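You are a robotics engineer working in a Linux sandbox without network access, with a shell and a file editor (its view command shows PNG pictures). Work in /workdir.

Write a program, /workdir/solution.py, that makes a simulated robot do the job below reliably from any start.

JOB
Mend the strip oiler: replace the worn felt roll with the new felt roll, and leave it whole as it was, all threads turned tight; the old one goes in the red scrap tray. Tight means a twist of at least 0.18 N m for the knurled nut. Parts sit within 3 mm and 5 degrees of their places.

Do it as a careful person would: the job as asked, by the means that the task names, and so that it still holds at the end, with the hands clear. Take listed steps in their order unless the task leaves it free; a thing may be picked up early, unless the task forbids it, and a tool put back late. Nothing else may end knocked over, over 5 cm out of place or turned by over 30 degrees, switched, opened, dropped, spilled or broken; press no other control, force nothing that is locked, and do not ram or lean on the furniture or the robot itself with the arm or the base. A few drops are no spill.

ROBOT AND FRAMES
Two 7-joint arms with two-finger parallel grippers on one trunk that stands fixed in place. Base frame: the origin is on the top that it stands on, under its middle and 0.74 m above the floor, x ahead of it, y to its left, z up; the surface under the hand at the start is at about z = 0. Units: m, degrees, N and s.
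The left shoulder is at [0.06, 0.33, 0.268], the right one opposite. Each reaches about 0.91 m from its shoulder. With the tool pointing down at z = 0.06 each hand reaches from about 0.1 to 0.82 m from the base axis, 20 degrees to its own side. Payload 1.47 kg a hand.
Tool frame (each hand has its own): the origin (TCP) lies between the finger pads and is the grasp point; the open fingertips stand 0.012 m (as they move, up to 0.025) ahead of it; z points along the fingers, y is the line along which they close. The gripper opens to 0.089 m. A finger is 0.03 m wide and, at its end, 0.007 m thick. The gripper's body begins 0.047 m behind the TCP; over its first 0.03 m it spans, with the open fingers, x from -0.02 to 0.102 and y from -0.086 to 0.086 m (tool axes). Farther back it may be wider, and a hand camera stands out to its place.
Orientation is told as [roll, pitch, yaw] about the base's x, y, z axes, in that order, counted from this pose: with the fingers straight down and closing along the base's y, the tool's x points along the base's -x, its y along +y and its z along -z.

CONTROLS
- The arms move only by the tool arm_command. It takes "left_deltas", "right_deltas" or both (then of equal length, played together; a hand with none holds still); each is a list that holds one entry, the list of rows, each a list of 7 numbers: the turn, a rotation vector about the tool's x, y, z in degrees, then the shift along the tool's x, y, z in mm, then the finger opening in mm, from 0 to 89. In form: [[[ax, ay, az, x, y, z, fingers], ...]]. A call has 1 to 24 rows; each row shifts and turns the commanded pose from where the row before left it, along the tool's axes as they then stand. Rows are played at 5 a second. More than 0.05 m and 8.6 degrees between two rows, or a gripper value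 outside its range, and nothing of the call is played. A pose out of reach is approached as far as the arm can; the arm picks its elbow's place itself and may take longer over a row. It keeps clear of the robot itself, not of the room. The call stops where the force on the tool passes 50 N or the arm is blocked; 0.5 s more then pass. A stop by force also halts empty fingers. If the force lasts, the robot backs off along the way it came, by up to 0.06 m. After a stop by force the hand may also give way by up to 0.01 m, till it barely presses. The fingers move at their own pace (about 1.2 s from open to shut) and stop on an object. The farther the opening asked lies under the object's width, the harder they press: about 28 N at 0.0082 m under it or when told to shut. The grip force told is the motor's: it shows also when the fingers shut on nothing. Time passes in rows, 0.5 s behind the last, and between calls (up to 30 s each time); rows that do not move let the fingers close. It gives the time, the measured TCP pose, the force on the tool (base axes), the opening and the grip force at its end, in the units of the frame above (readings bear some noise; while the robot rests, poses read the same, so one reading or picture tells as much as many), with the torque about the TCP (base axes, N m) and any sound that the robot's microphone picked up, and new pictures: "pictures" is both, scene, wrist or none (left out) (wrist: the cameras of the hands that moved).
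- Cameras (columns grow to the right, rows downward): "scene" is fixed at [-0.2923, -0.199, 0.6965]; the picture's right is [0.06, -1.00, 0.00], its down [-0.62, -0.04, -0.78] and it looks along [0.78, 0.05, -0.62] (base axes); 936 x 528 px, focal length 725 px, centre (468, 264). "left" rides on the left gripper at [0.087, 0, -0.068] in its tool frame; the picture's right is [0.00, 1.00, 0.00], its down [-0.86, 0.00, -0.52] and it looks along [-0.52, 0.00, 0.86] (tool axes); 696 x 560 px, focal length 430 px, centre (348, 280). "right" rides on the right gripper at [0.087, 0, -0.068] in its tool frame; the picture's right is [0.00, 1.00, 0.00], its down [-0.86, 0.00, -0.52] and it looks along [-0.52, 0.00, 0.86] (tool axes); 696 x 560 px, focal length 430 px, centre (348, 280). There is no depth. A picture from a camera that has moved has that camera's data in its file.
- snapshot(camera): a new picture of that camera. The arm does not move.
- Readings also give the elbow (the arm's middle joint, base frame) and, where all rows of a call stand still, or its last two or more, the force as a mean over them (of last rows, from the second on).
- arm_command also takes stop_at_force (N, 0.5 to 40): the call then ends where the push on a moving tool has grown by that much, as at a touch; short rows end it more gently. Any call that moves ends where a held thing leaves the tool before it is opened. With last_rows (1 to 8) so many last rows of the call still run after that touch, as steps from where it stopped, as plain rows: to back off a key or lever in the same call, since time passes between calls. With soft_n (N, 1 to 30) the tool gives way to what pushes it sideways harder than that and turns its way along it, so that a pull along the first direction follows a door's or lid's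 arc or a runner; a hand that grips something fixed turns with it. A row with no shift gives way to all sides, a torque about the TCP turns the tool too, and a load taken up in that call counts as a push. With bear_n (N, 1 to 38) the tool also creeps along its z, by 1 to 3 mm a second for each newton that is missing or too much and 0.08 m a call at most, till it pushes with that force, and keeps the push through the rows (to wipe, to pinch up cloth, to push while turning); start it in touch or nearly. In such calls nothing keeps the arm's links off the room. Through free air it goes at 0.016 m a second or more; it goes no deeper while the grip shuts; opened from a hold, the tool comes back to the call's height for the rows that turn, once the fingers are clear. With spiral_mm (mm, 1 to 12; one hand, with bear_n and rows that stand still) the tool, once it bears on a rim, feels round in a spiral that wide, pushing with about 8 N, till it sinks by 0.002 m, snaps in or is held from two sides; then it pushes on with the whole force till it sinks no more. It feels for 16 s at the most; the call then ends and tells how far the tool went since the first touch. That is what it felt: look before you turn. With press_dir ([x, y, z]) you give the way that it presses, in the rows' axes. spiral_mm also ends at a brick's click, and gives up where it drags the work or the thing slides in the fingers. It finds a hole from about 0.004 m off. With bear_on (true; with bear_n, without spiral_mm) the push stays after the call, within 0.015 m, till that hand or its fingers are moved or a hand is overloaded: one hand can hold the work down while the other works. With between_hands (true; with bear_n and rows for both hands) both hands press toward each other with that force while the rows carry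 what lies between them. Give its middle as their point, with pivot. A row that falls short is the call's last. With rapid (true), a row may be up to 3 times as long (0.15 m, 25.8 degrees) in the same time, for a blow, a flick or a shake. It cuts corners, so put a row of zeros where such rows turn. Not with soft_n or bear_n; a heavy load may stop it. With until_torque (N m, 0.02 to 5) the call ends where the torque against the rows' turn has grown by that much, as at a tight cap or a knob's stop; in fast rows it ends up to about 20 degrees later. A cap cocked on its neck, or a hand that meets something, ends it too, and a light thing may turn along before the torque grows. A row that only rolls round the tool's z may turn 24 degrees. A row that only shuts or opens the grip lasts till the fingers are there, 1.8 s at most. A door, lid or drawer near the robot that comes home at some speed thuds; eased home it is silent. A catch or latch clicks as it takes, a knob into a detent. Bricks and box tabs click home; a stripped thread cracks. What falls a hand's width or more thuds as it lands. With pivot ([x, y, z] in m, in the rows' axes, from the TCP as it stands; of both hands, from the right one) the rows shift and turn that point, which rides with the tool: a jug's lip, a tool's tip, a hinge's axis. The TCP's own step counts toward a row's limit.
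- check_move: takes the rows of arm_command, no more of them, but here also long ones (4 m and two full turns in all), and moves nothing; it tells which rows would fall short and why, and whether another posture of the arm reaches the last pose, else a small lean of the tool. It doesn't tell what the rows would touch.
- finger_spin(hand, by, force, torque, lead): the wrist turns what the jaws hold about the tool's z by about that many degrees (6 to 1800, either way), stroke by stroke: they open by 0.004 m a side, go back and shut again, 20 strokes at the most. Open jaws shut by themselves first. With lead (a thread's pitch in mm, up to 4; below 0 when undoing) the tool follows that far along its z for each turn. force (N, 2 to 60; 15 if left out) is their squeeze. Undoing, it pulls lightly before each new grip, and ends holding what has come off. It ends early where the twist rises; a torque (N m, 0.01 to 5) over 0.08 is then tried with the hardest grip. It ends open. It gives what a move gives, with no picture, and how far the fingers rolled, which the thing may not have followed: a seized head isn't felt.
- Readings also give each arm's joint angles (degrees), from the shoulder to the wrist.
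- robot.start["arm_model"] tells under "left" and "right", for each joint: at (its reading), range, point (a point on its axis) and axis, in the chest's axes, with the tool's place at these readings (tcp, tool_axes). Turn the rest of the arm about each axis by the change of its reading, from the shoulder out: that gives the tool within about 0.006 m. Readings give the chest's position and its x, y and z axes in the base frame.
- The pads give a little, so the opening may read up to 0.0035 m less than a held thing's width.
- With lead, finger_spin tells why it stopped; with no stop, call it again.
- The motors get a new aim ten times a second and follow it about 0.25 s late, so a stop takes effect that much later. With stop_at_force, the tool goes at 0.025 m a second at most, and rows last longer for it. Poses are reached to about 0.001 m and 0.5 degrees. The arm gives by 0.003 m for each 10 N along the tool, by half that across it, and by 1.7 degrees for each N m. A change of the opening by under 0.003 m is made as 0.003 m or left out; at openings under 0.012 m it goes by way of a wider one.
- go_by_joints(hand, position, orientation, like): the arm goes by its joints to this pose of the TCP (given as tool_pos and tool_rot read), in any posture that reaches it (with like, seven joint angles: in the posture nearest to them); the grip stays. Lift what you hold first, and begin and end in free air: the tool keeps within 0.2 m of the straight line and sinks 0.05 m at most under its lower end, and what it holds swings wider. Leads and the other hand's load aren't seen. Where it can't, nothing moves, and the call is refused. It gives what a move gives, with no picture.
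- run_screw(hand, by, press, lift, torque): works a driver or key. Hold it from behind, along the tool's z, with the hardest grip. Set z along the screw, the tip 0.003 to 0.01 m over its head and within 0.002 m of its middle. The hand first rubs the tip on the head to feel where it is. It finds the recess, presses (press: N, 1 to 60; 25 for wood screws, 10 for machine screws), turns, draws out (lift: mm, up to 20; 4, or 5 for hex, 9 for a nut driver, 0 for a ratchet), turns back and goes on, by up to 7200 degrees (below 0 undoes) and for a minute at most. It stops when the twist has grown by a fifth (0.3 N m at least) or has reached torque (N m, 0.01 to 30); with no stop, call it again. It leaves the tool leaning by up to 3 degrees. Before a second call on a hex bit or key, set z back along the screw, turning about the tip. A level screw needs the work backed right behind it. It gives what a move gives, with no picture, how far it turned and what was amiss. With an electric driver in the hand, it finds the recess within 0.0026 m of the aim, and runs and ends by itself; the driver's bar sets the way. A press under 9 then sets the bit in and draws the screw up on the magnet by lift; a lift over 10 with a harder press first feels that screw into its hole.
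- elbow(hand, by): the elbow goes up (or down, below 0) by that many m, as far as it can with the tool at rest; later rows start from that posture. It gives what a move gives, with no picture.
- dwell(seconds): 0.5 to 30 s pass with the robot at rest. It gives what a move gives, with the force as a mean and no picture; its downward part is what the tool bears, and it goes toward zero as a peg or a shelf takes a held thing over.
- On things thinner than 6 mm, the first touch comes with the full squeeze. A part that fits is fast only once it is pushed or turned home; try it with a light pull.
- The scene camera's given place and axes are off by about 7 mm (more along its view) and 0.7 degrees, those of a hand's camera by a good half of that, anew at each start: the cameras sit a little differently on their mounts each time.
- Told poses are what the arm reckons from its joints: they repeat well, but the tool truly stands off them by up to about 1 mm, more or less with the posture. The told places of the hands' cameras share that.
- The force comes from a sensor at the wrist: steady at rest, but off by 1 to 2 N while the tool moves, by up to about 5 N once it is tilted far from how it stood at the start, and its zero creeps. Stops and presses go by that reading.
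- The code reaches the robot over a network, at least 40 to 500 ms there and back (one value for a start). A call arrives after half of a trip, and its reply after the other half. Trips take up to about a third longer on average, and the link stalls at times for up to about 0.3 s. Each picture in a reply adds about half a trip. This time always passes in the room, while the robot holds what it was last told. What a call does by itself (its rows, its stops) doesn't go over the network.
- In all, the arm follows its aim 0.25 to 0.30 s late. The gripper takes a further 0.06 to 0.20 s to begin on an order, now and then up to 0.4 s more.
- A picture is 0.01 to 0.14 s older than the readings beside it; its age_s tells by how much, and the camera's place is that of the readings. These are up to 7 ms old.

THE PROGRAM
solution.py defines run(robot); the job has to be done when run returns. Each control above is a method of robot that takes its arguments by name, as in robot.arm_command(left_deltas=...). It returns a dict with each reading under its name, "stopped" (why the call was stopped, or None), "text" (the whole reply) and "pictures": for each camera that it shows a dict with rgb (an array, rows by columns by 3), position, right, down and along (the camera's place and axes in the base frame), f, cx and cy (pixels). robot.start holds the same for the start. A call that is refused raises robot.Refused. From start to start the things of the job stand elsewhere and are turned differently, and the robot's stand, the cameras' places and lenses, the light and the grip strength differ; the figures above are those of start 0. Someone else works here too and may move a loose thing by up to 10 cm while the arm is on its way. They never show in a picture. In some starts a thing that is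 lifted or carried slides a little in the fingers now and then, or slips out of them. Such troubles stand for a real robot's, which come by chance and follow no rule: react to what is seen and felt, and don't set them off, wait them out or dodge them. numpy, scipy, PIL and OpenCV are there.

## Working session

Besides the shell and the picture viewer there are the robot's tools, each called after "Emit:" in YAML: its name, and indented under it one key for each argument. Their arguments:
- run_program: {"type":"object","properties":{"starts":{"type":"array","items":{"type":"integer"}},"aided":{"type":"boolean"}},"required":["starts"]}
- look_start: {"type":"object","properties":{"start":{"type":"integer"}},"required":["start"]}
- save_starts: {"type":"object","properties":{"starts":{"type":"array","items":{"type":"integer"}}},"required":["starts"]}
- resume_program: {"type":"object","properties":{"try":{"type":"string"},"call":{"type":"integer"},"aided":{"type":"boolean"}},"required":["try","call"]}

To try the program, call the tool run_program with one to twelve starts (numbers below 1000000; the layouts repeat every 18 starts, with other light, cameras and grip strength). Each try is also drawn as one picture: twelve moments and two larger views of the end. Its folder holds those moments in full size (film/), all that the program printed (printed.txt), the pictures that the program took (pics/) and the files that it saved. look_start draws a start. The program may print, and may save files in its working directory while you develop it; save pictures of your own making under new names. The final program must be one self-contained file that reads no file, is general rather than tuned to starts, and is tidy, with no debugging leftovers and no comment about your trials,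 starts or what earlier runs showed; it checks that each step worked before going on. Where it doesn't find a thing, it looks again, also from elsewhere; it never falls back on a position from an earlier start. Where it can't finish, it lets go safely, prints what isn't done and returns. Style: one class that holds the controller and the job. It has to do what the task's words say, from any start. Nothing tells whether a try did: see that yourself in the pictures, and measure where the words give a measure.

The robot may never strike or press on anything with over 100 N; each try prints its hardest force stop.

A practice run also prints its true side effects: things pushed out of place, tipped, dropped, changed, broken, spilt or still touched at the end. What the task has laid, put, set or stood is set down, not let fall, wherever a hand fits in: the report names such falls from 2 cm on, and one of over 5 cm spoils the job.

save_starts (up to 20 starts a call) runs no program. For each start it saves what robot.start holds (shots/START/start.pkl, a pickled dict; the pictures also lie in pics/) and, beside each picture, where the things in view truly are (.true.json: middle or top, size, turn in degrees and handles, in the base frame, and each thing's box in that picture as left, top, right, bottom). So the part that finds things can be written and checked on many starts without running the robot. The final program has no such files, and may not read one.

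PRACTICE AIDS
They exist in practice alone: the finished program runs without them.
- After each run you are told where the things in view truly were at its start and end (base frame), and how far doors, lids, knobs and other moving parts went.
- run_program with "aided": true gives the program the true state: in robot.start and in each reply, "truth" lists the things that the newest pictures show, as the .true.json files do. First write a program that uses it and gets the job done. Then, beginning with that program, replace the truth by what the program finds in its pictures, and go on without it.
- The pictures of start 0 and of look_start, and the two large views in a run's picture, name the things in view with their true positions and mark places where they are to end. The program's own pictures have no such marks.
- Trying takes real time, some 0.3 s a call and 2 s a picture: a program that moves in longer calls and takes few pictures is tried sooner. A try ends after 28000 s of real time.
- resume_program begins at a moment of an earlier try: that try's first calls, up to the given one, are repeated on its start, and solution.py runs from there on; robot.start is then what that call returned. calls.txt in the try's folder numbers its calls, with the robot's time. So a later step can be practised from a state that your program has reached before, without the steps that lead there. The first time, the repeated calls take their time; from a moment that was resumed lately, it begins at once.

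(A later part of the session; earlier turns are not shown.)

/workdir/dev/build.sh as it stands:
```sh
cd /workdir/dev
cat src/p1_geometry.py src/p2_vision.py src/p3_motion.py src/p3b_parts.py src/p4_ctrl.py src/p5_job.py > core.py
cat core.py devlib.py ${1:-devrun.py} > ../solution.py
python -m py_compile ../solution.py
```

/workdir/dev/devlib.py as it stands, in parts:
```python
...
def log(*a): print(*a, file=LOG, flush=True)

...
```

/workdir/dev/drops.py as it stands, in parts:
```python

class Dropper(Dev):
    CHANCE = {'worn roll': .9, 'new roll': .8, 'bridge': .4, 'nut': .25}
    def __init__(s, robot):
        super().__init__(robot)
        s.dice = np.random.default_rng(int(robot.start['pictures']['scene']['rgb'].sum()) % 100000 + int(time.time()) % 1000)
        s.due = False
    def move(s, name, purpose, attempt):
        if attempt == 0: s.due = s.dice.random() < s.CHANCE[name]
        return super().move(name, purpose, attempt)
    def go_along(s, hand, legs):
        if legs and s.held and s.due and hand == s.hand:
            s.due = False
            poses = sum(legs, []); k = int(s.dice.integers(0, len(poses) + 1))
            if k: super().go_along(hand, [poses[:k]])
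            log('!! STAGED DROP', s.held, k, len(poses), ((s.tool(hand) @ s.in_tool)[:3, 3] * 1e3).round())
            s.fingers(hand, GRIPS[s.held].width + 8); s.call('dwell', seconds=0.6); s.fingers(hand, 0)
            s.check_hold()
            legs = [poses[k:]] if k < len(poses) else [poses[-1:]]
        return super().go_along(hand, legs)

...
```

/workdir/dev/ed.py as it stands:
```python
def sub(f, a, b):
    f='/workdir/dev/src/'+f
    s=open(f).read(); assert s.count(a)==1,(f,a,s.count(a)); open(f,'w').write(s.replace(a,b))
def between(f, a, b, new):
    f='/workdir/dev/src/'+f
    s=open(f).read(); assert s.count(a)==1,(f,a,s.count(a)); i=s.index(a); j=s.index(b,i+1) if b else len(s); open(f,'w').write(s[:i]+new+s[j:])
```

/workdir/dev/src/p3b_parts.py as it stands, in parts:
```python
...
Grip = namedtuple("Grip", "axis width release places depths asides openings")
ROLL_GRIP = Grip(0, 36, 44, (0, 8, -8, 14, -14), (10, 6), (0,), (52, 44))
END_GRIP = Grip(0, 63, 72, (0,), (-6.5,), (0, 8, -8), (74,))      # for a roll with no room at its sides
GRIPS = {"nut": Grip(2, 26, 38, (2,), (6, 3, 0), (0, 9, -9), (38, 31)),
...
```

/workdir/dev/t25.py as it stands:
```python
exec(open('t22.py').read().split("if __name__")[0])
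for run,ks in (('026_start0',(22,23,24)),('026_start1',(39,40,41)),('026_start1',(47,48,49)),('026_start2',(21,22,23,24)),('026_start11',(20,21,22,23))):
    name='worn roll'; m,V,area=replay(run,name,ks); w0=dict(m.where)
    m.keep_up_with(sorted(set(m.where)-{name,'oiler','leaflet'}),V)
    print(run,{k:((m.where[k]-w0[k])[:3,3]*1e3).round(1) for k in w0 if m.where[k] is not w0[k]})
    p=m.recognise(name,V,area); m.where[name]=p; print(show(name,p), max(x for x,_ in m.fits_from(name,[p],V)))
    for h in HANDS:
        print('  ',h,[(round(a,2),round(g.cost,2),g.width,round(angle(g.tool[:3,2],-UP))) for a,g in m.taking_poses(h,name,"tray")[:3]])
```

View /workdir/view/f.png

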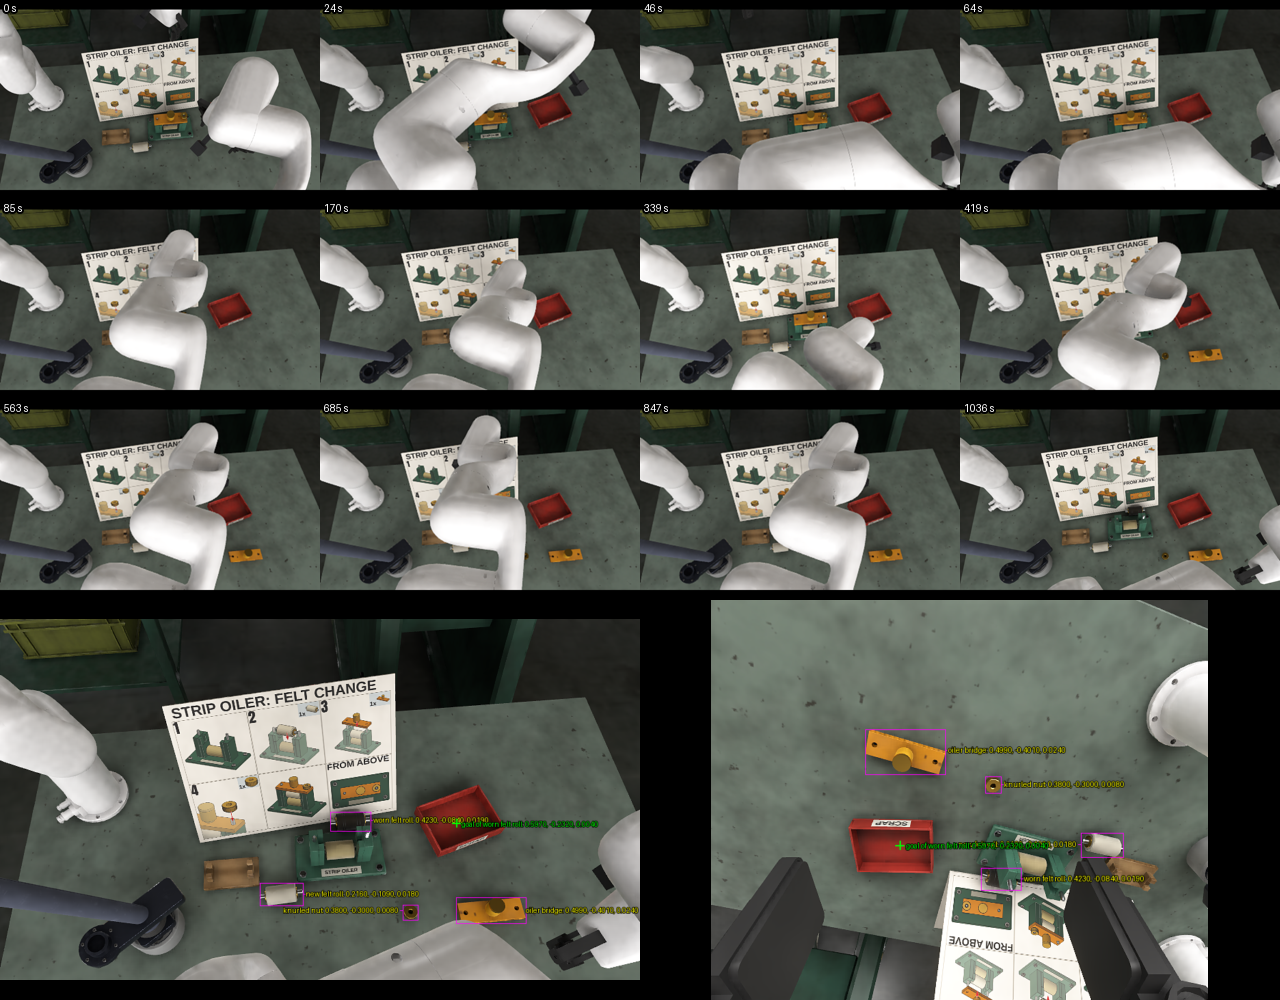

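```bash
cd /workdir/dev; python3 - <<'EOF'
from ed import *
sub('p3b_parts.py','Grip(0, 63, 72, (0,), (-6.5,), (0, 8, -8), (74,))      #','Grip(0, 63, 72, (0, 4, -4), (-6.5,), (0, 8, -8), (78,))       #')
EOF
sh build.sh; (python3 t25.py > o1.txt 2>&1;  python3 t11.py 0 1 2 3 4 5 6 7 >> o1.txt 2>&1) & python3 t11.py 8 9 10 11 12 13 14 15 16 17 > o2.txt 2>&1; wait; cat o1.txt o2.txt | cut -c1-210
```

```text
026_start0 {}
[ 512.2 -260.9   21.9] axis [-0.61  0.79  0.  ] 0.664
   right [(1.3, 0.0, 36, 0), (1.3, 0.0, 36, 0), (1.19, 0.11, 36, 0)]
   left [(0.72, 0.41, 36, 20), (0.62, 0.4, 36, 10), (0.62, 0.52, 36, 20)]
026_start1 {}
[304.6 129.5  17.9] axis [-0.08  1.    0.  ] 0.7910447761194029
   right [(-0.28, 0.82, 63, 10), (-0.34, 0.88, 63, 10), (-0.46, 1.01, 63, 20)]
   left [(-0.35, 0.82, 63, 10), (-0.41, 0.88, 63, 10), (-0.47, 1.02, 63, 0)]
026_start1 {'tray': array([ 2.6, -0.2,  0. ])}
[309.8 129.8  17.9] axis [-0.07  1.    0.  ] 0.7606837606837606
   right [(0.03, 0.7, 63, 0), (-0.03, 0.76, 63, 0), (-0.03, 0.76, 63, 0)]
   left [(-0.03, 0.76, 63, 0), (-0.04, 0.7, 63, 0), (-0.09, 0.76, 63, 0)]
026_start2 {'tray': array([-14.9,  -4.5,   0. ]), 'bridge': array([1.1, 1.9, 0. ])}
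[402.   10.7  17.9] axis [0.35 0.94 0.  ] 0.747093023255814
   right [(0.63, 0.57, 36, 16), (0.63, 0.35, 36, 8), (0.62, 0.25, 36, 0)]
   left [(0.63, 0.57, 36, 16), (0.63, 0.57, 36, 16), (0.63, 0.35, 36, 8)]
026_start11 {}
[423.1 -84.1  17.9] axis [-0.82  0.57  0.  ] 0.5946969696969697
   right [(-1.06, 1.2, 63, 10)]
   left []
start 0 r: nut r1.15 l1.15 1s [ 0.34 -0.27]| bri r1.30 l1.30 0s [ 0.34 -0.43]| wor r1.30 l0.89 11s | new r1.18 l1.30 1s | bri r1.30 l-0.06 1s | nut r1.30 l1.11 1s | 
start 1 l: nut r1.15 l1.15 1s [0.35 0.26]| bri r1.25 l1.30 0s [0.45 0.38]| wor r1.28 l1.30 2s | new r0.04 l0.05 13s | bri r-0.11 l1.30 1s | nut r1.13 l1.30 1s | 
start 2 l: nut r1.15 l1.15 1s [0.6  0.21]| bri r1.24 l1.30 0s [0.36 0.21]| wor r1.28 l1.30 2s | new r0.93 l1.05 2s | bri r1.24 l1.30 0s | nut r0.12 l1.30 3s | 
start 3 r: nut r1.15 l1.15 1s [ 0.33 -0.16]| bri r1.30 l1.21 0s [ 0.21 -0.06]| wor r1.30 l1.24 2s | new r0.31 l0.17 14s | bri r1.30 l1.30 0s | nut r1.30 l1.30 1s | 
start 4 r: nut r1.15 l1.10 1s [ 0.42 -0.29]| bri r1.30 l1.30 0s [ 0.54 -0.39]| wor r1.28 l0.89 11s | new r1.30 l1.22 1s | bri r1.30 l-- 1s | nut r1.30 l0.63 2s | 
start 5 r: nut r1.15 l1.00 1s [ 0.49 -0.29]| bri r1.30 l1.29 0s [ 0.63 -0.35]| wor r1.30 l-0.35 31s | new r1.30 l1.30 1s | bri r1.30 l-- 1s | nut r1.30 l0.17 3s | 
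start 6 r: nut r1.15 l1.15 1s [ 0.45 -0.15]| bri r1.30 l1.30 0s [ 0.63 -0.31]| wor r1.30 l1.02 3s | new r0.99 l1.21 1s | bri r1.30 l-- 1s | nut r1.30 l1.24 1s | 
start 7 r: nut r1.15 l1.04 1s [ 0.35 -0.27]| bri r1.30 l1.30 0s [ 0.37 -0.43]| wor r1.30 l-- 30s | new r0.91 l0.98 5s | bri r1.30 l-- 2s | nut r1.30 l1.08 1s | 
start 8 r: nut r1.15 l1.00 1s [ 0.35 -0.24]| bri r1.30 l1.29 0s [ 0.35 -0.42]| wor r1.30 l0.88 11s | new r1.30 l1.30 0s | bri r1.30 l-- 3s | nut r1.30 l1.19 1s | 
start 9 l: nut r1.15 l1.15 1s [0.31 0.19]| bri r1.30 l1.30 0s [0.37 0.33]| wor r1.19 l1.30 2s | new r0.87 l0.82 10s | bri r0.69 l1.30 1s | nut r1.30 l1.30 1s | 
start 10 r: nut r1.15 l1.15 1s [0.44 0.13]| bri r1.30 l1.30 0s [ 0.28 -0.15]| wor r1.30 l1.30 2s | new r1.10 l1.30 1s | bri r1.29 l1.30 0s | nut r1.30 l1.30 1s | 
start 11 r: nut r1.15 l1.12 1s [ 0.38 -0.3 ]| bri r1.30 l1.30 0s [ 0.5 -0.4]| wor r1.30 l0.86 13s | new r1.22 l1.30 1s | bri r1.30 l-- 1s | nut r1.30 l0.65 2s | 
start 12 r: nut r1.15 l1.15 1s [ 0.42 -0.26]| bri r1.30 l1.30 0s [ 0.58 -0.44]| wor r1.30 l0.85 8s | new r0.96 l0.79 3s | bri r1.30 l-- 1s | nut r1.30 l1.03 1s | 
start 13 r: nut r1.15 l1.15 1s [ 0.44 -0.18]| bri r1.30 l1.30 0s [ 0.55 -0.36]| wor r1.30 l1.30 2s | new r1.30 l1.22 1s | bri r1.30 l-- 1s | nut r1.30 l1.21 1s | 
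start 14 r: nut r1.15 l1.15 1s [ 0.14 -0.03]| bri r1.30 l1.30 0s [ 0.32 -0.45]| wor r1.30 l1.03 2s | new r1.11 l1.30 1s | bri r1.30 l-0.41 2s | nut r1.30 l1.30 1s | 
start 15 l: nut r1.15 l1.15 1s [0.52 0.22]| bri r1.19 l1.30 0s [0.64 0.3 ]| wor r1.22 l1.30 2s | new r0.03 l0.08 12s | bri r-- l1.30 1s | nut r0.61 l1.30 2s | 
start 16 r: nut r1.15 l1.09 1s [ 0.43 -0.27]| bri r1.30 l1.30 0s [ 0.31 -0.49]| wor r1.30 l-- 26s | new r1.06 l1.11 2s | bri r1.30 l-- 1s | nut r1.30 l0.67 2s | 
start 17 r: nut r1.15 l0.95 1s [ 0.53 -0.28]| bri r1.30 l1.24 0s [ 0.59 -0.42]| wor r1.30 l0.24 15s | new r0.73 l0.72 9s | bri r1.30 l-- 1s | nut r1.30 l0.15 3s | 
```

```bash
cd /workdir/dev; python3 - <<'EOF'
s=open('drops.py').read()
s=s.replace("class Dropper(Dev):","""FORCE_END = [False]
_grasps = grasps
def grasps(name, pose):
    G = _grasps(name, pose)
    return [g for g in G if g.width == 63] or G if FORCE_END[0] else G

class Dropper(Dev):
    def take(s, name, grasp):
        FORCE_END[0] = False
        if grasp.width == 63: log('!! END GRIP', name)
        return super().take(name, grasp)
    def approach(s, name, purpose):
        g = super().approach(name, purpose)
        if g is None and purpose == 'bench': FORCE_END[0] = False
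        return g""")
s=s.replace("            s.due = False\n            poses","            s.due = False; FORCE_END[0] = s.held.endswith('roll') and s.dice.random() < .5\n            poses")
s=s.replace("        if attempt == 0: s.due","        if attempt == 0: FORCE_END[0] = False; s.due")
open('drops.py','w').write(s)
EOF
sh build.sh drops.py; rm -rf src_027; cp -r src src_027
```

```text
(no output)
```

Emit:
run_program:
  starts: [1,2,4,11,12,14,15,16,17,27]
  aided: true

```text
start 1: the program ran to its end; ended at 841 s after 301 calls; force stops 0; side effects: none; picture: runs/027_start1/film.png
truly, at the start (base frame, m): new felt roll middle [0.498, 0.097, 0.018], turned 38.0 degrees; oiler bridge middle [0.43, 0.137, 0.114], turned -148.0 degrees; knurled nut middle [0.388, 0.11, 0.108], turned -148.0 degrees; worn felt roll middle [0.43, 0.137, 0.069], turned -148.0 degrees; scrap top [0.214, 0.124, 0.004], turned -177.0 degrees; leaflet middle [0.517, -0.065, 0.133], turned -151.0 degrees; roll rest middle [0.606, 0.27, 0.017], turned -148.0 degrees; red scrap tray middle [0.214, 0.124, 0.015], turned -177.0 degrees
truly, at the end (base frame, m): new felt roll middle [0.43, 0.137, 0.069], turned 32.0 degrees; oiler bridge middle [0.43, 0.136, 0.114], turned -148.0 degrees; knurled nut middle [0.388, 0.11, 0.108], turned 2.0 degrees; worn felt roll middle [0.214, 0.124, 0.022], turned 93.0 degrees; scrap top [0.214, 0.124, 0.004], turned -177.0 degrees
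Trouble: the new roll slipped out of the fingers.
Trouble: the bridge has moved.
The oiler is mended.

start 2: the program ran to its end; ended at 1311 s after 585 calls; force stops 0; side effects: so worn was dropped, not set down; so nut was dropped, not set down; so new was dropped, not set down; picture: runs/027_start2/film.png
truly, at the start (base frame, m): new felt roll middle [0.494, 0.131, 0.018], turned -116.0 degrees; oiler bridge middle [0.52, 0.051, 0.114], turned -168.0 degrees; knurled nut middle [0.471, 0.041, 0.108], turned -168.0 degrees; worn felt roll middle [0.52, 0.051, 0.069], turned -168.0 degrees; scrap top [0.297, 0.009, 0.004], turned -173.0 degrees; leaflet middle [0.621, -0.143, 0.133], turned -168.0 degrees; red scrap tray middle [0.297, 0.009, 0.015], turned -173.0 degrees
truly, at the end (base frame, m): new felt roll middle [0.52, 0.051, 0.069], turned -168.0 degrees; oiler bridge middle [0.52, 0.051, 0.114], turned -168.0 degrees; knurled nut middle [0.471, 0.041, 0.108], turned 140.0 degrees; worn felt roll middle [0.292, 0.011, 0.022], turned 7.0 degrees; scrap top [0.294, 0.008, 0.004], turned -173.0 degrees; leaflet middle [0.621, -0.143, 0.133], turned -168.0 degrees; red scrap tray middle [0.294, 0.008, 0.015], turned -173.0 degrees; roll rest middle [0.731, 0.117, 0.017], turned -168.0 degrees
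Trouble: the worn roll slipped out of the fingers.
Trouble: neither hand can get at the worn roll.
Trouble: the new roll slipped out of the fingers.
Trouble: the new roll slipped out of the fingers.
Trouble: the nut has moved.
Trouble: the nut slipped out of the fingers.
Trouble: the left hand fell short (out of reach).
Trouble: the left hand fell short (out of reach).
Trouble: the left hand fell short (out of reach).
Trouble: the left hand fell short (out of reach).
The oiler is mended.

start 4: the program ran to its end; ended at 1007 s after 390 calls; force stops 0; side effects: none; picture: runs/027_start4/film.png
truly, at the start (base frame, m): new felt roll middle [0.27, -0.017, 0.018], turned 102.0 degrees; oiler bridge middle [0.28, -0.171, 0.114], turned -51.0 degrees; knurled nut middle [0.312, -0.21, 0.108], turned -51.0 degrees; worn felt roll middle [0.28, -0.171, 0.069], turned -51.0 degrees; scrap top [0.296, -0.376, 0.004], turned -48.0 degrees; leaflet middle [0.465, -0.021, 0.133], turned -51.0 degrees; red scrap tray middle [0.296, -0.376, 0.015], turned -48.0 degrees; roll rest middle [0.126, -0.013, 0.017], turned -51.0 degrees
truly, at the end (base frame, m): new felt roll middle [0.28, -0.172, 0.069], turned -51.0 degrees; oiler bridge middle [0.28, -0.172, 0.114], turned -51.0 degrees; knurled nut middle [0.312, -0.21, 0.108], turned 94.0 degrees; worn felt roll middle [0.295, -0.376, 0.022], turned 132.0 degrees; scrap top [0.296, -0.376, 0.004], turned -48.0 degrees; red scrap tray middle [0.296, -0.376, 0.015], turned -48.0 degrees
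Trouble: the nut slipped out of the fingers.
Trouble: the bridge slipped out of the fingers.
Trouble: the worn roll slipped out of the fingers.
Trouble: neither hand can get at the worn roll.
Trouble: the new roll slipped out of the fingers.
The oiler is mended.

start 11: the program ran to its end; ended at 875 s after 286 calls; force stops 0; side effects: none; picture: runs/027_start11/film.png
truly, at the start (base frame, m): new felt roll middle [0.216, -0.109, 0.018], turned 146.0 degrees; oiler bridge middle [0.359, -0.12, 0.114], turned -36.0 degrees; knurled nut middle [0.399, -0.15, 0.108], turned -36.0 degrees; worn felt roll middle [0.359, -0.12, 0.069], turned -36.0 degrees; scrap top [0.597, -0.232, 0.004], turned -20.0 degrees; leaflet middle [0.389, 0.061, 0.133], turned -32.0 degrees; red scrap tray middle [0.597, -0.232, 0.015], turned -20.0 degrees
truly, at the end (base frame, m): new felt roll middle [0.359, -0.12, 0.069], turned 143.0 degrees; oiler bridge middle [0.36, -0.12, 0.114], turned -36.0 degrees; knurled nut middle [0.399, -0.15, 0.108], turned 120.0 degrees; worn felt roll middle [0.598, -0.233, 0.022], turned -110.0 degrees; scrap top [0.598, -0.232, 0.004], turned -20.0 degrees
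Trouble: the new roll slipped out of the fingers.
The oiler is mended.

start 12: the program ran to its end; ended at 940 s after 505 calls; force stops 0; side effects: none; picture: runs/027_start12/film.png
truly, at the start (base frame, m): new felt roll middle [0.174, 0.101, 0.018], turned -53.0 degrees; oiler bridge middle [0.303, -0.136, 0.114], turned -53.0 degrees; knurled nut middle [0.333, -0.176, 0.108], turned -53.0 degrees; worn felt roll middle [0.303, -0.136, 0.069], turned -53.0 degrees; scrap top [0.359, -0.392, 0.004], turned -26.0 degrees; leaflet middle [0.51, -0.065, 0.133], turned -57.0 degrees; red scrap tray middle [0.359, -0.392, 0.015], turned -26.0 degrees; roll rest middle [0.154, 0.027, 0.017], turned -53.0 degrees
truly, at the end (base frame, m): 
Trouble: the bridge slipped out of the fingers.
Trouble: the worn roll slipped out of the fingers.
Trouble: the new roll slipped out of the fingers.
Trouble: the bridge slipped out of the fingers.
Trouble: the nut slipped out of the fingers.
Trouble: the right hand finds no way to put the nut down.
Trouble: the right hand finds no way to put the nut down.
Trouble: the right hand finds no way to put the nut down.
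Trouble: the right hand finds no way to put the nut down.
Trouble: the right hand finds no way to put the nut down.
Trouble: the right hand finds no way to put the nut down.
Trouble: the right hand finds no way to put the nut down.
Trouble: the right hand finds no way to put the nut down.
Trouble: the right hand finds no way to put the nut down.
Trouble: the right hand finds no way to put the nut down.
Trouble: the right hand finds no way to put the nut down.
Trouble: the right hand finds no way to put the nut down.
Trouble: the right hand finds no way to put the nut down.
Trouble: the right hand finds no way to put the nut down.
Trouble: the right hand finds no way to put the nut down.
Trouble: the right hand finds no way to put the nut down.
Not done: screw the nut on tight.

start 14: the program ran to its end; ended at 489 s after 125 calls; force stops 0; side effects: none; picture: runs/027_start14/film.png
truly, at the start (base frame, m): new felt roll middle [0.194, -0.146, 0.018], turned 122.0 degrees; oiler bridge middle [0.34, -0.092, 0.114], turned -58.0 degrees; knurled nut middle [0.367, -0.134, 0.108], turned -58.0 degrees; worn felt roll middle [0.34, -0.092, 0.069], turned -58.0 degrees; scrap top [0.416, -0.286, 0.004], turned -61.0 degrees; leaflet middle [0.527, -0.05, 0.133], turned -53.0 degrees; red scrap tray middle [0.416, -0.286, 0.015], turned -61.0 degrees; roll rest middle [0.205, 0.083, 0.017], turned -58.0 degrees
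truly, at the end (base frame, m): 
Trouble: the nut slipped out of the fingers.
Trouble: the right hand finds no way to put the nut down.
Trouble: the right hand finds no way to put the nut down.
Trouble: the right hand finds no way to put the nut down.
Trouble: the right hand finds no way to put the nut down.
Trouble: the right hand finds no way to put the nut down.
Trouble: the right hand finds no way to put the nut down.
Trouble: the right hand finds no way to put the nut down.
Trouble: the right hand finds no way to put the nut down.
Trouble: the right hand finds no way to put the nut down.
Trouble: the right hand finds no way to put the nut down.
Trouble: the right hand finds no way to put the nut down.
Trouble: the right hand finds no way to put the nut down.
Trouble: the right hand finds no way to put the nut down.
Trouble: the right hand finds no way to put the nut down.
Trouble: the right hand finds no way to put the nut down.
Trouble: the right hand finds no way to put the nut down.
Trouble: the right hand finds no way to put the nut down.
Not done: take off the nut; take off the bridge; put the worn roll in the scrap tray; fit the new roll; put the bridge back; screw the nut on tight.

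start 15: the program ran to its end; ended at 851 s after 351 calls; force stops 0; side effects: none; picture: runs/027_start15/film.png
truly, at the start (base frame, m): new felt roll middle [0.612, 0.018, 0.018], turned -166.0 degrees; oiler bridge middle [0.521, 0.078, 0.114], turned -167.0 degrees; knurled nut middle [0.472, 0.067, 0.108], turned -167.0 degrees; worn felt roll middle [0.521, 0.078, 0.069], turned -167.0 degrees; scrap top [0.331, 0.159, 0.004], turned 163.0 degrees; leaflet middle [0.565, -0.124, 0.133], turned -166.0 degrees; red scrap tray middle [0.331, 0.159, 0.015], turned 163.0 degrees
truly, at the end (base frame, m): new felt roll middle [0.52, 0.078, 0.069], turned 14.0 degrees; oiler bridge middle [0.521, 0.078, 0.114], turned -167.0 degrees; knurled nut middle [0.472, 0.067, 0.108], turned -160.0 degrees; worn felt roll middle [0.332, 0.16, 0.022], turned -17.0 degrees; scrap top [0.332, 0.159, 0.004], turned 163.0 degrees
Trouble: the bridge slipped out of the fingers.
Trouble: the worn roll slipped out of the fingers.
Trouble: the nut has moved.
The oiler is mended.

start 16: the program ran to its end; ended at 2451 s after 1192 calls; force stops 0; side effects: so new was dropped, not set down; so bridge was dropped, not set down; so worn was dropped, not set down; picture: runs/027_start16/film.png
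truly, at the start (base frame, m): new felt roll middle [0.206, -0.094, 0.018], turned 0.0 degrees; oiler bridge middle [0.325, -0.151, 0.114], turned -48.0 degrees; knurled nut middle [0.359, -0.188, 0.108], turned -48.0 degrees; worn felt roll middle [0.325, -0.151, 0.069], turned -48.0 degrees; scrap top [0.482, -0.395, 0.004], turned -68.0 degrees; leaflet middle [0.466, -0.052, 0.133], turned -47.0 degrees; red scrap tray middle [0.482, -0.395, 0.015], turned -68.0 degrees; roll rest middle [0.164, -0.001, 0.017], turned -48.0 degrees
truly, at the end (base frame, m): new felt roll middle [0.124, -0.276, 0.018], turned -53.0 degrees; oiler bridge middle [0.316, -0.387, 0.024], turned 174.0 degrees; knurled nut middle [0.427, -0.271, 0.008], turned -78.0 degrees; worn felt roll middle [0.483, -0.395, 0.022], turned 141.0 degrees; scrap top [0.482, -0.395, 0.004], turned -68.0 degrees; red scrap tray middle [0.482, -0.395, 0.015], turned -68.0 degrees
Trouble: the bridge slipped out of the fingers.
Trouble: the worn roll slipped out of the fingers.
Trouble: the new roll slipped out of the fingers.
Trouble: the new roll is not to be seen.
Trouble: the new roll is not to be seen.
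Trouble: the new roll is not to be seen.
Trouble: the new roll is not to be seen.
Trouble: the new roll is not to be seen.
Trouble: the new roll is not to be seen.
Trouble: the new roll has moved.
Trouble: the new roll has moved.
Trouble: the new roll has moved.
Trouble: the new roll has moved.
Trouble: the new roll has moved.
Trouble: the new roll has moved.
Trouble: the new roll has moved.
Trouble: the new roll has moved.
Trouble: the new roll has moved.
Not done: fit the new roll; put the bridge back; screw the nut on tight.

start 17: the program ran to its end; ended at 993 s after 353 calls; force stops 0; side effects: none; picture: runs/027_start17/film.png
truly, at the start (base frame, m): new felt roll middle [0.453, -0.096, 0.018], turned 169.0 degrees; oiler bridge middle [0.373, -0.179, 0.114], turned -49.0 degrees; knurled nut middle [0.406, -0.216, 0.108], turned -49.0 degrees; worn felt roll middle [0.373, -0.179, 0.069], turned -49.0 degrees; scrap top [0.375, -0.393, 0.004], turned -16.0 degrees; leaflet middle [0.576, -0.046, 0.133], turned -47.0 degrees; red scrap tray middle [0.375, -0.393, 0.015], turned -16.0 degrees; roll rest middle [0.213, -0.026, 0.017], turned -49.0 degrees
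truly, at the end (base frame, m): new felt roll middle [0.373, -0.179, 0.069], turned -49.0 degrees; oiler bridge middle [0.373, -0.178, 0.114], turned -49.0 degrees; knurled nut middle [0.406, -0.216, 0.108], turned -54.0 degrees; worn felt roll middle [0.375, -0.393, 0.022], turned -20.0 degrees; scrap top [0.375, -0.393, 0.004], turned -16.0 degrees; red scrap tray middle [0.375, -0.393, 0.015], turned -16.0 degrees
Trouble: the worn roll slipped out of the fingers.
Trouble: the new roll slipped out of the fingers.
Trouble: the bridge slipped out of the fingers.
The oiler is mended.

start 27: the program ran to its end; ended at 588 s after 266 calls; force stops 0; side effects: none; picture: runs/027_start27/film.png
truly, at the start (base frame, m): new felt roll middle [0.206, 0.055, 0.018], turned 90.0 degrees; oiler bridge middle [0.33, 0.05, 0.114], turned -143.0 degrees; knurled nut middle [0.29, 0.02, 0.108], turned -143.0 degrees; worn felt roll middle [0.33, 0.05, 0.069], turned -143.0 degrees; scrap top [0.111, -0.117, 0.004], turned -165.0 degrees; leaflet middle [0.54, -0.041, 0.133], turned -141.0 degrees; roll rest middle [0.494, 0.198, 0.017], turned -143.0 degrees; red scrap tray middle [0.111, -0.117, 0.015], turned -165.0 degrees
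truly, at the end (base frame, m): new felt roll middle [0.206, 0.055, 0.018], turned 90.0 degrees; oiler bridge middle [0.327, 0.207, 0.018], turned -149.0 degrees; knurled nut middle [0.303, 0.191, 0.008], turned 39.0 degrees; worn felt roll middle [0.33, 0.05, 0.069], turned -143.0 degrees; scrap top [0.111, -0.117, 0.004], turned -165.0 degrees
Trouble: the bridge slipped out of the fingers.
Trouble: neither hand can get at the bridge.
Trouble: neither hand can get at the bridge.
Trouble: neither hand can get at the bridge.
Trouble: neither hand can get at the bridge.
Trouble: neither hand can get at the bridge.
Trouble: neither hand can get at the bridge.
Trouble: neither hand can get at the bridge.
Trouble: neither hand can get at the bridge.
Trouble: neither hand can get at the bridge.
Trouble: neither hand can get at the bridge.
Trouble: neither hand can get at the bridge.
Trouble: neither hand can get at the bridge.
Trouble: neither hand can get at the bridge.
Trouble: neither hand can get at the bridge.
Trouble: neither hand can get at the bridge.
Not done: take off the bridge; put the worn roll in the scrap tray; fit the new roll; put the bridge back; screw the nut on tight.
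```

```bash
cd /workdir/dev; for s in 14 12; do echo == $s; grep -m1 -B24 -A6 "^!! the right hand finds no way" ../runs/027_start$s/log.txt | cut -c1-200; grep "LOCATED nut" ../runs/027_start$s/log.txt; done
```

```text
== 14
>> is_done nut bench
   NOT is_done nut
>> taking_poses right nut bench
   PLAN right [(np.float64(-1.15), np.float64(1.19)), (np.float64(-1.18), np.float64(1.19))] 9.3 s
>> taking_poses left nut bench
   PLAN left [(np.float64(-1.04), np.float64(1.08)), (np.float64(-1.11), np.float64(1.15))] 9.6 s
   .105 t431.6 arm_co r n1  [0.1018, 0.054, 0.243] [0.0, -0.2, -92.3] F [0.2, 0.0, 0.3] M [-0.02, 0.02, -0.01] w 0.0376 0.1 q [68, -17, 14, 131, 4, 66, -8]  
   .107 t434.6 arm_co r n9  [0.1167, -0.0242, 0.2428] [0.2, -10.0, -150.3] F [-0.1, 0.5, 0.6] M [-0.09, -0.03, 0.0] w 0.0376 0.1 q [60, -26, 13, 138, 12, 76, 37]  
   .108 t436.6 arm_co r n6  [0.1159, -0.0247, 0.0729] [-0.1, -10.3, -150.2] F [0.1, 0.2, 0.4] M [-0.04, -0.01, 0.0] w 0.0376 0.0 q [59, -9, 17, 154, 15, 43, 34]  
>> take nut
>> is_there nut 0.003
   .109 view 18
      fit nut v1 sup 0.69 n52 at [ 98.  -34.9   8. ] yaw -79.4 moved [-0.1 -0.1  0. ] [-0.   0.  10.7]
   .110 t441.0 arm_co r n15 {'stop_at_force': 4.0} [0.109, -0.028, 0.0286] [-0.1, -10.2, -150.2] F [0.0, 0.4, 0.4] M [-0.07, -0.01, 0.0] w 0.0376 0.2 q [59, -1, 19, 156, 15, 32, 35]  
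   .111 t442.7 arm_co r n1  [0.1092, -0.0281, 0.0285] [-0.1, -10.2, -150.2] F [-0.3, 0.5, 0.5] M [-0.06, -0.05, 0.0] w 0.026 27.8 q [59, -1, 19, 156, 15, 32, 35]  
   .112 t445.3 arm_co r n8 {'stop_at_force': 15} [0.1088, -0.0284, 0.0731] [-0.2, -10.1, -150.2] F [0.1, 0.2, -0.3] M [-0.05, 0.0, -0.01] w 0.026 28.3 q [59, -10, 18, 155, 16, 42, 35]  
>> see_in_hand
   .113 view 19
      HELD nut true-model in tool [ 0.1  0.1 -0.5] tilt 180 model tilt 179.9
      fit nut v1 sup 0.62 n63 at [ 95.4 -36.1  50.5] yaw 30.0 moved [-2.3 -1.1 -2.1] [ 2.8 -4.5  0.3]
      fit nut v1 sup 0.32 n68 at [ 97.1 -35.7  48.2] yaw 30.0 moved [-0.6 -0.7  1.6] [ 12.3 -20.8   0.3]
      fit nut v1 sup 0.17 n59 at [ 99.  -34.3  45.6] yaw 29.9 moved [1.2 0.6 5. ] [ 1.5 -2.3  0.1]
      fit nut v1 sup 0.21 n58 at [ 97.7 -35.1  44.1] yaw 29.7 moved [-0.  -0.2  9.6] [ 1.  -1.9 -0.1]
>> put bench
!! the right hand finds no way to put the nut down
   .114 t447.9 arm_co r n5  [0.1084, -0.0286, 0.1181] [-0.1, -10.2, -150.2] F [0.3, 0.2, -0.2] M [-0.04, 0.03, -0.01] w 0.026 27.6 q [59, -18, 18, 153, 16, 52, 35]  
>> move nut bench 2
>> put bench
!! the right hand finds no way to put the nut down
   .115 t450.0 arm_co r n5  [0.1082, -0.0293, 0.1628] [-0.1, -10.2, -150.2] F [0.1, 0.2, -0.3] M [-0.04, -0.01, -0.01] w 0.026 27.7 q [61, -23, 15, 149, 15, 62, 36]  
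>> move nut bench 3
   LOCATED nut err [-0.9 -0.7  0. ] tilt 180 180
== 12
   PLAN right [(np.float64(0.07), np.float64(0.48)), (np.float64(0.03), np.float64(0.6))] 11.3 s
>> taking_poses left nut bench
   PLAN left [(np.float64(-0.18), np.float64(0.48)), (np.float64(-0.21), np.float64(0.48))] 9.9 s
   .483 t887.2 arm_co r n1  [0.4326, -0.3026, 0.1745] [0.0, -0.1, 101.7] F [0.9, 0.6, 0.1] M [-0.09, 0.14, 0.0] w 0.0377 0.0 q [16, -15, -11, 141, -4, 53, 85]  
   .485 t890.2 arm_co r n11  [0.4305, -0.2546, 0.1744] [0.2, 0.0, 178.0] F [0.7, 0.6, 0.2] M [-0.08, 0.1, -0.01] w 0.0377 0.1 q [26, -14, -14, 141, -5, 53, 17]  
   .486 t891.6 arm_co r n4  [0.4303, -0.255, 0.0731] [0.2, 0.0, 177.9] F [0.6, 0.4, 0.4] M [-0.05, 0.09, 0.0] w 0.0377 0.1 q [26, -1, -15, 147, -1, 34, 14]  
>> take nut
>> is_there nut 0.003
   .487 view 77
      fit nut v1 sup 0.90 n50 at [ 421.1 -254.7    8. ] yaw 178.1 moved [-0.2 -0.1  0. ] [-0. -0. -0.]
   .488 t895.6 arm_co r n16 {'stop_at_force': 4.0} [0.4308, -0.2552, 0.0284] [0.2, 0.0, 177.9] F [0.9, 0.4, 0.2] M [-0.06, 0.13, -0.01] w 0.0377 0.1 q [26, 7, -14, 148, 4, 25, 11]  
   .489 t896.4 arm_co r n1  [0.4304, -0.2541, 0.0286] [-0.3, -0.2, 178.4] F [0.9, 0.5, 0.4] M [-0.07, 0.14, 0.0] w 0.0377 0.0 q [26, 7, -14, 148, 5, 25, 10]  
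   .490 t897.2 arm_co r n1  [0.4308, -0.2553, 0.0272] [-0.3, -0.2, 178.4] F [0.7, 0.5, 0.0] M [-0.07, 0.11, 0.0] w 0.0377 0.1 q [26, 7, -14, 148, 5, 25, 9]  
   .491 t898.1 arm_co r n1  [0.4298, -0.2556, 0.0274] [0.2, 0.0, 177.9] F [0.7, 0.5, 0.3] M [-0.07, 0.11, -0.01] w 0.0377 0.0 q [26, 7, -14, 148, 4, 25, 11]  
   .492 t899.5 arm_co r n1  [0.4299, -0.2556, 0.0284] [0.2, 0.0, 177.9] F [0.8, 0.4, 0.4] M [-0.09, 0.11, -0.01] w 0.0255 28.2 q [26, 7, -14, 148, 4, 25, 11]  
   .493 t901.9 arm_co r n8 {'stop_at_force': 15} [0.4296, -0.2552, 0.0736] [0.2, 0.1, 177.8] F [0.8, 0.5, -0.4] M [-0.08, 0.12, 0.0] w 0.0255 28.1 q [26, -1, -14, 148, -1, 34, 14]  
>> see_in_hand
   .494 view 78
      HELD nut true-model in tool [0.  0.8 0.2] tilt 180 model tilt 179.9
      fit nut v1 sup 0.98 n45 at [ 421.8 -254.9   54.4] yaw -2.2 moved [ 0.8 -0.7  1.2] [-0.1  0.6 -0. ]
      fit nut v1 sup 0.98 n45 at [ 421.8 -254.9   54.3] yaw -2.2 moved [ 0.8 -0.7  7.1] [-0.1  0.7 -0. ]
      fit nut v1 sup 0.98 n45 at [ 421.7 -254.9   54.2] yaw -2.2 moved [ 0.7 -0.7 13. ] [-0.1  0.8 -0. ]
      fit nut v1 sup 0.95 n43 at [ 421.6 -254.9   54.1] yaw -2.2 moved [ 0.6 -0.7 18.9] [-0.   0.4 -0. ]
>> put bench
!! the right hand finds no way to put the nut down
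   .495 t904.2 arm_co r n5  [0.429, -0.2555, 0.1189] [0.2, 0.1, 177.9] F [0.6, 0.6, -0.6] M [-0.09, 0.09, -0.02] w 0.0255 28.0 q [25, -8, -14, 145, -3, 43, 16]  
>> move nut seat 3
>> put seat
!! the right hand finds no way to put the nut down
   .496 t905.9 arm_co r n5  [0.4288, -0.2556, 0.1635] [0.2, 0.0, 177.9] F [0.7, 0.4, -0.5] M [-0.07, 0.12, 0.0] w 0.0255 28.2 q [30, -14, -18, 142, -6, 51, 18]  
>> move nut seat 4
   LOCATED nut err [-0.6  0.5  0. ] tilt 0 0
   LOCATED nut err [-0.8 -0.   0. ] tilt 180 180
   LOCATED nut err [-0.7  0.4  0. ] tilt 180 180
```

```bash
cd /workdir/dev; grep -E "^!!|LOCATED|^>> (take|put)|HEIGHT" ../runs/027_start2/log.txt | cut -c1-100 | paste -sd'|' | cut -c1-2500; grep -m1 -B8 -A8 "^!! the left hand fell" ../runs/027_start2/log.txt | cut -c1-220; grep -E "STAGED|LOCATED" ../runs/027_start27/log.txt | head -4;  grep -E "STAGED|LOCATED new" ../runs/027_start16/log.txt | head; grep -h "END GRIP" ../runs/027*/log.txt | sort | uniq -c
```

```text
>> take nut|>> put bench|   HEIGHT nut bench True 1.2|>> take bridge|>> put bench|   HEIGHT bridge bench True 4.6|>> take worn roll|>> put tray|!! STAGED DROP worn roll 8 16 [395.  29. 175.]|!! the worn roll slipped out of the fingers|   LOCATED worn roll err [-1.5  0.4 -0.6] tilt 14 17|!! neither hand can get at the worn roll|   LOCATED worn roll err [-1.3  0.5 -0.6] tilt 14 17|>> take worn roll|>> put tray|   HEIGHT worn roll tray True 0.4|   LOCATED new roll err [-0.5  0.1 -0.1] tilt 0 0|>> take new roll|>> put seat|!! STAGED DROP new roll 2 13 [494. 131. 117.]|!! the new roll slipped out of the fingers|   LOCATED new roll err [-0.6  0.2 -0.1] tilt 0 7|>> take new roll|>> put seat|!! the new roll slipped out of the fingers|   LOCATED new roll err [-0.9  0.1 -0.1] tilt 0 11|>> take new roll|>>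 put seat|   HEIGHT new roll seat True -0.1|   LOCATED bridge err [-0.4  0.7  0. ] tilt 0 0|>> take bridge|>> put seat|   HEIGHT bridge seat True 0.3|   LOCATED nut err [0.  0.5 0. ] tilt 0 0|>> take nut|!! the nut has moved|   LOCATED nut err [-0.1  0.1  0. ] tilt 0 0|>> take nut|>> put seat|!! STAGED DROP nut 3 12 [555. 257. 134.]|!! the nut slipped out of the fingers|   LOCATED nut err [-0.6  0.2 -0.3] tilt 90 90|>> take nut|>> put bench|   HEIGHT nut bench True -0.3|   LOCATED nut err [-0.1  0.6  0. ] tilt 0 0|   LOCATED nut err [0.1 0.7 0. ] tilt 0 0|>> take nut|>> put seat|   HEIGHT nut seat True -0.3|   LOCATED nut err [0.3 0.1 0. ] tilt 0 0|!! the left hand fell short (out of reach)|!! the left hand fell short (out of reach)|!! the left hand fell short (out of reach)|!! the left hand fell short (out of reach)
      fit nut none
      fit nut v2 sup 0.08 n74 at [466.9  40.1 137. ] yaw -166.0 moved [-4.  -1.1  0. ] [0. 0. 2.]
      fit nut v2 sup 0.21 n52 at [469.2  42.2 115.8] yaw -158.0 moved [ -1.7   1.  -16.2] [ -4.9 -48.9   1.3]
      fit nut v2 sup 0.21 n62 at [471.2  42.3 120.9] yaw -162.1 moved [  0.3   1.2 -16.1] [ -5.2 -56.2  -4.4]
   LOCATED nut err [0.3 0.1 0. ] tilt 0 0
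>> is_done nut seat
>> clear_away 0
   .582 t1306.8 arm_co l n7  [0.5148, 0.0295, 0.2141] [0.0, 0.2, 164.8] F [-1.3, 0.1, 1.0] M [-0.04, -0.17, -0.02] w 0.0888 0.1 q [26, 64, 43, 27, 142, -96, -151]  {'hardest press of base, trunk or arm so far': '56 N', '
!! the left hand fell short (out of reach)
>> clear_away 1
   .583 t1307.9 arm_co l n7  [0.5133, 0.0309, 0.2232] [0.1, 0.5, 164.9] F [-0.7, 0.1, 1.3] M [-0.01, -0.09, -0.02] w 0.0888 0.2 q [26, 62, 40, 28, 145, -96, -152]  {'hardest press of base, trunk or arm so far': '56 N', '
!! the left hand fell short (out of reach)
>> clear_away 2
   .584 t1309.1 arm_co l n7  [0.512, 0.0321, 0.2306] [0.1, 0.7, 164.8] F [-1.2, -0.2, 0.9] M [0.04, -0.16, -0.02] w 0.0888 0.2 q [27, 61, 36, 27, 149, -96, -153]  {'hardest press of base, trunk or arm so far': '56 N', 's
!! the left hand fell short (out of reach)
>> clear_away 3
   .585 t1310.8 arm_co l n6  [0.5103, 0.0334, 0.24] [0.4, 1.2, 164.8] F [-1.1, -0.4, 1.2] M [0.05, -0.14, -0.01] w 0.0888 0.1 q [27, 58, 32, 29, 153, -95, -153]  {'hardest press of base, trunk or arm so far': '56 N', 'st
   LOCATED bridge err [-0.3  0.1 -0.4] tilt 99 98
   LOCATED bridge err [-0.3  0.3 -0.4] tilt 99 98
   LOCATED bridge err [-0.4  0.2 -0.4] tilt 99 98
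   LOCATED bridge err [-0.4  0.1 -0.4] tilt 99 98
!! STAGED DROP bridge 19 30 [ 310. -399.  140.]
!! STAGED DROP worn roll 7 19 [ 377. -232.  176.]
   LOCATED new roll err [-0.6  0.4 -0.1] tilt 0 0
!! STAGED DROP new roll 8 13 [ 280. -130.  146.]
   LOCATED new roll err [ 0.3  0.8 -0.1] tilt 0 45
   LOCATED new roll err [ 0.4  0.3 -0.1] tilt 0 45
   LOCATED new roll err [ 0.3  0.8 -0.1] tilt 0 45
   LOCATED new roll err [ 0.2  0.8 -0.1] tilt 0 45
   LOCATED new roll err [ 0.3  0.7 -0.1] tilt 0 45
   LOCATED new roll err [ 0.2  0.8 -0.1] tilt 0 45
      9 !! END GRIP new roll
      3 !! END GRIP worn roll
```

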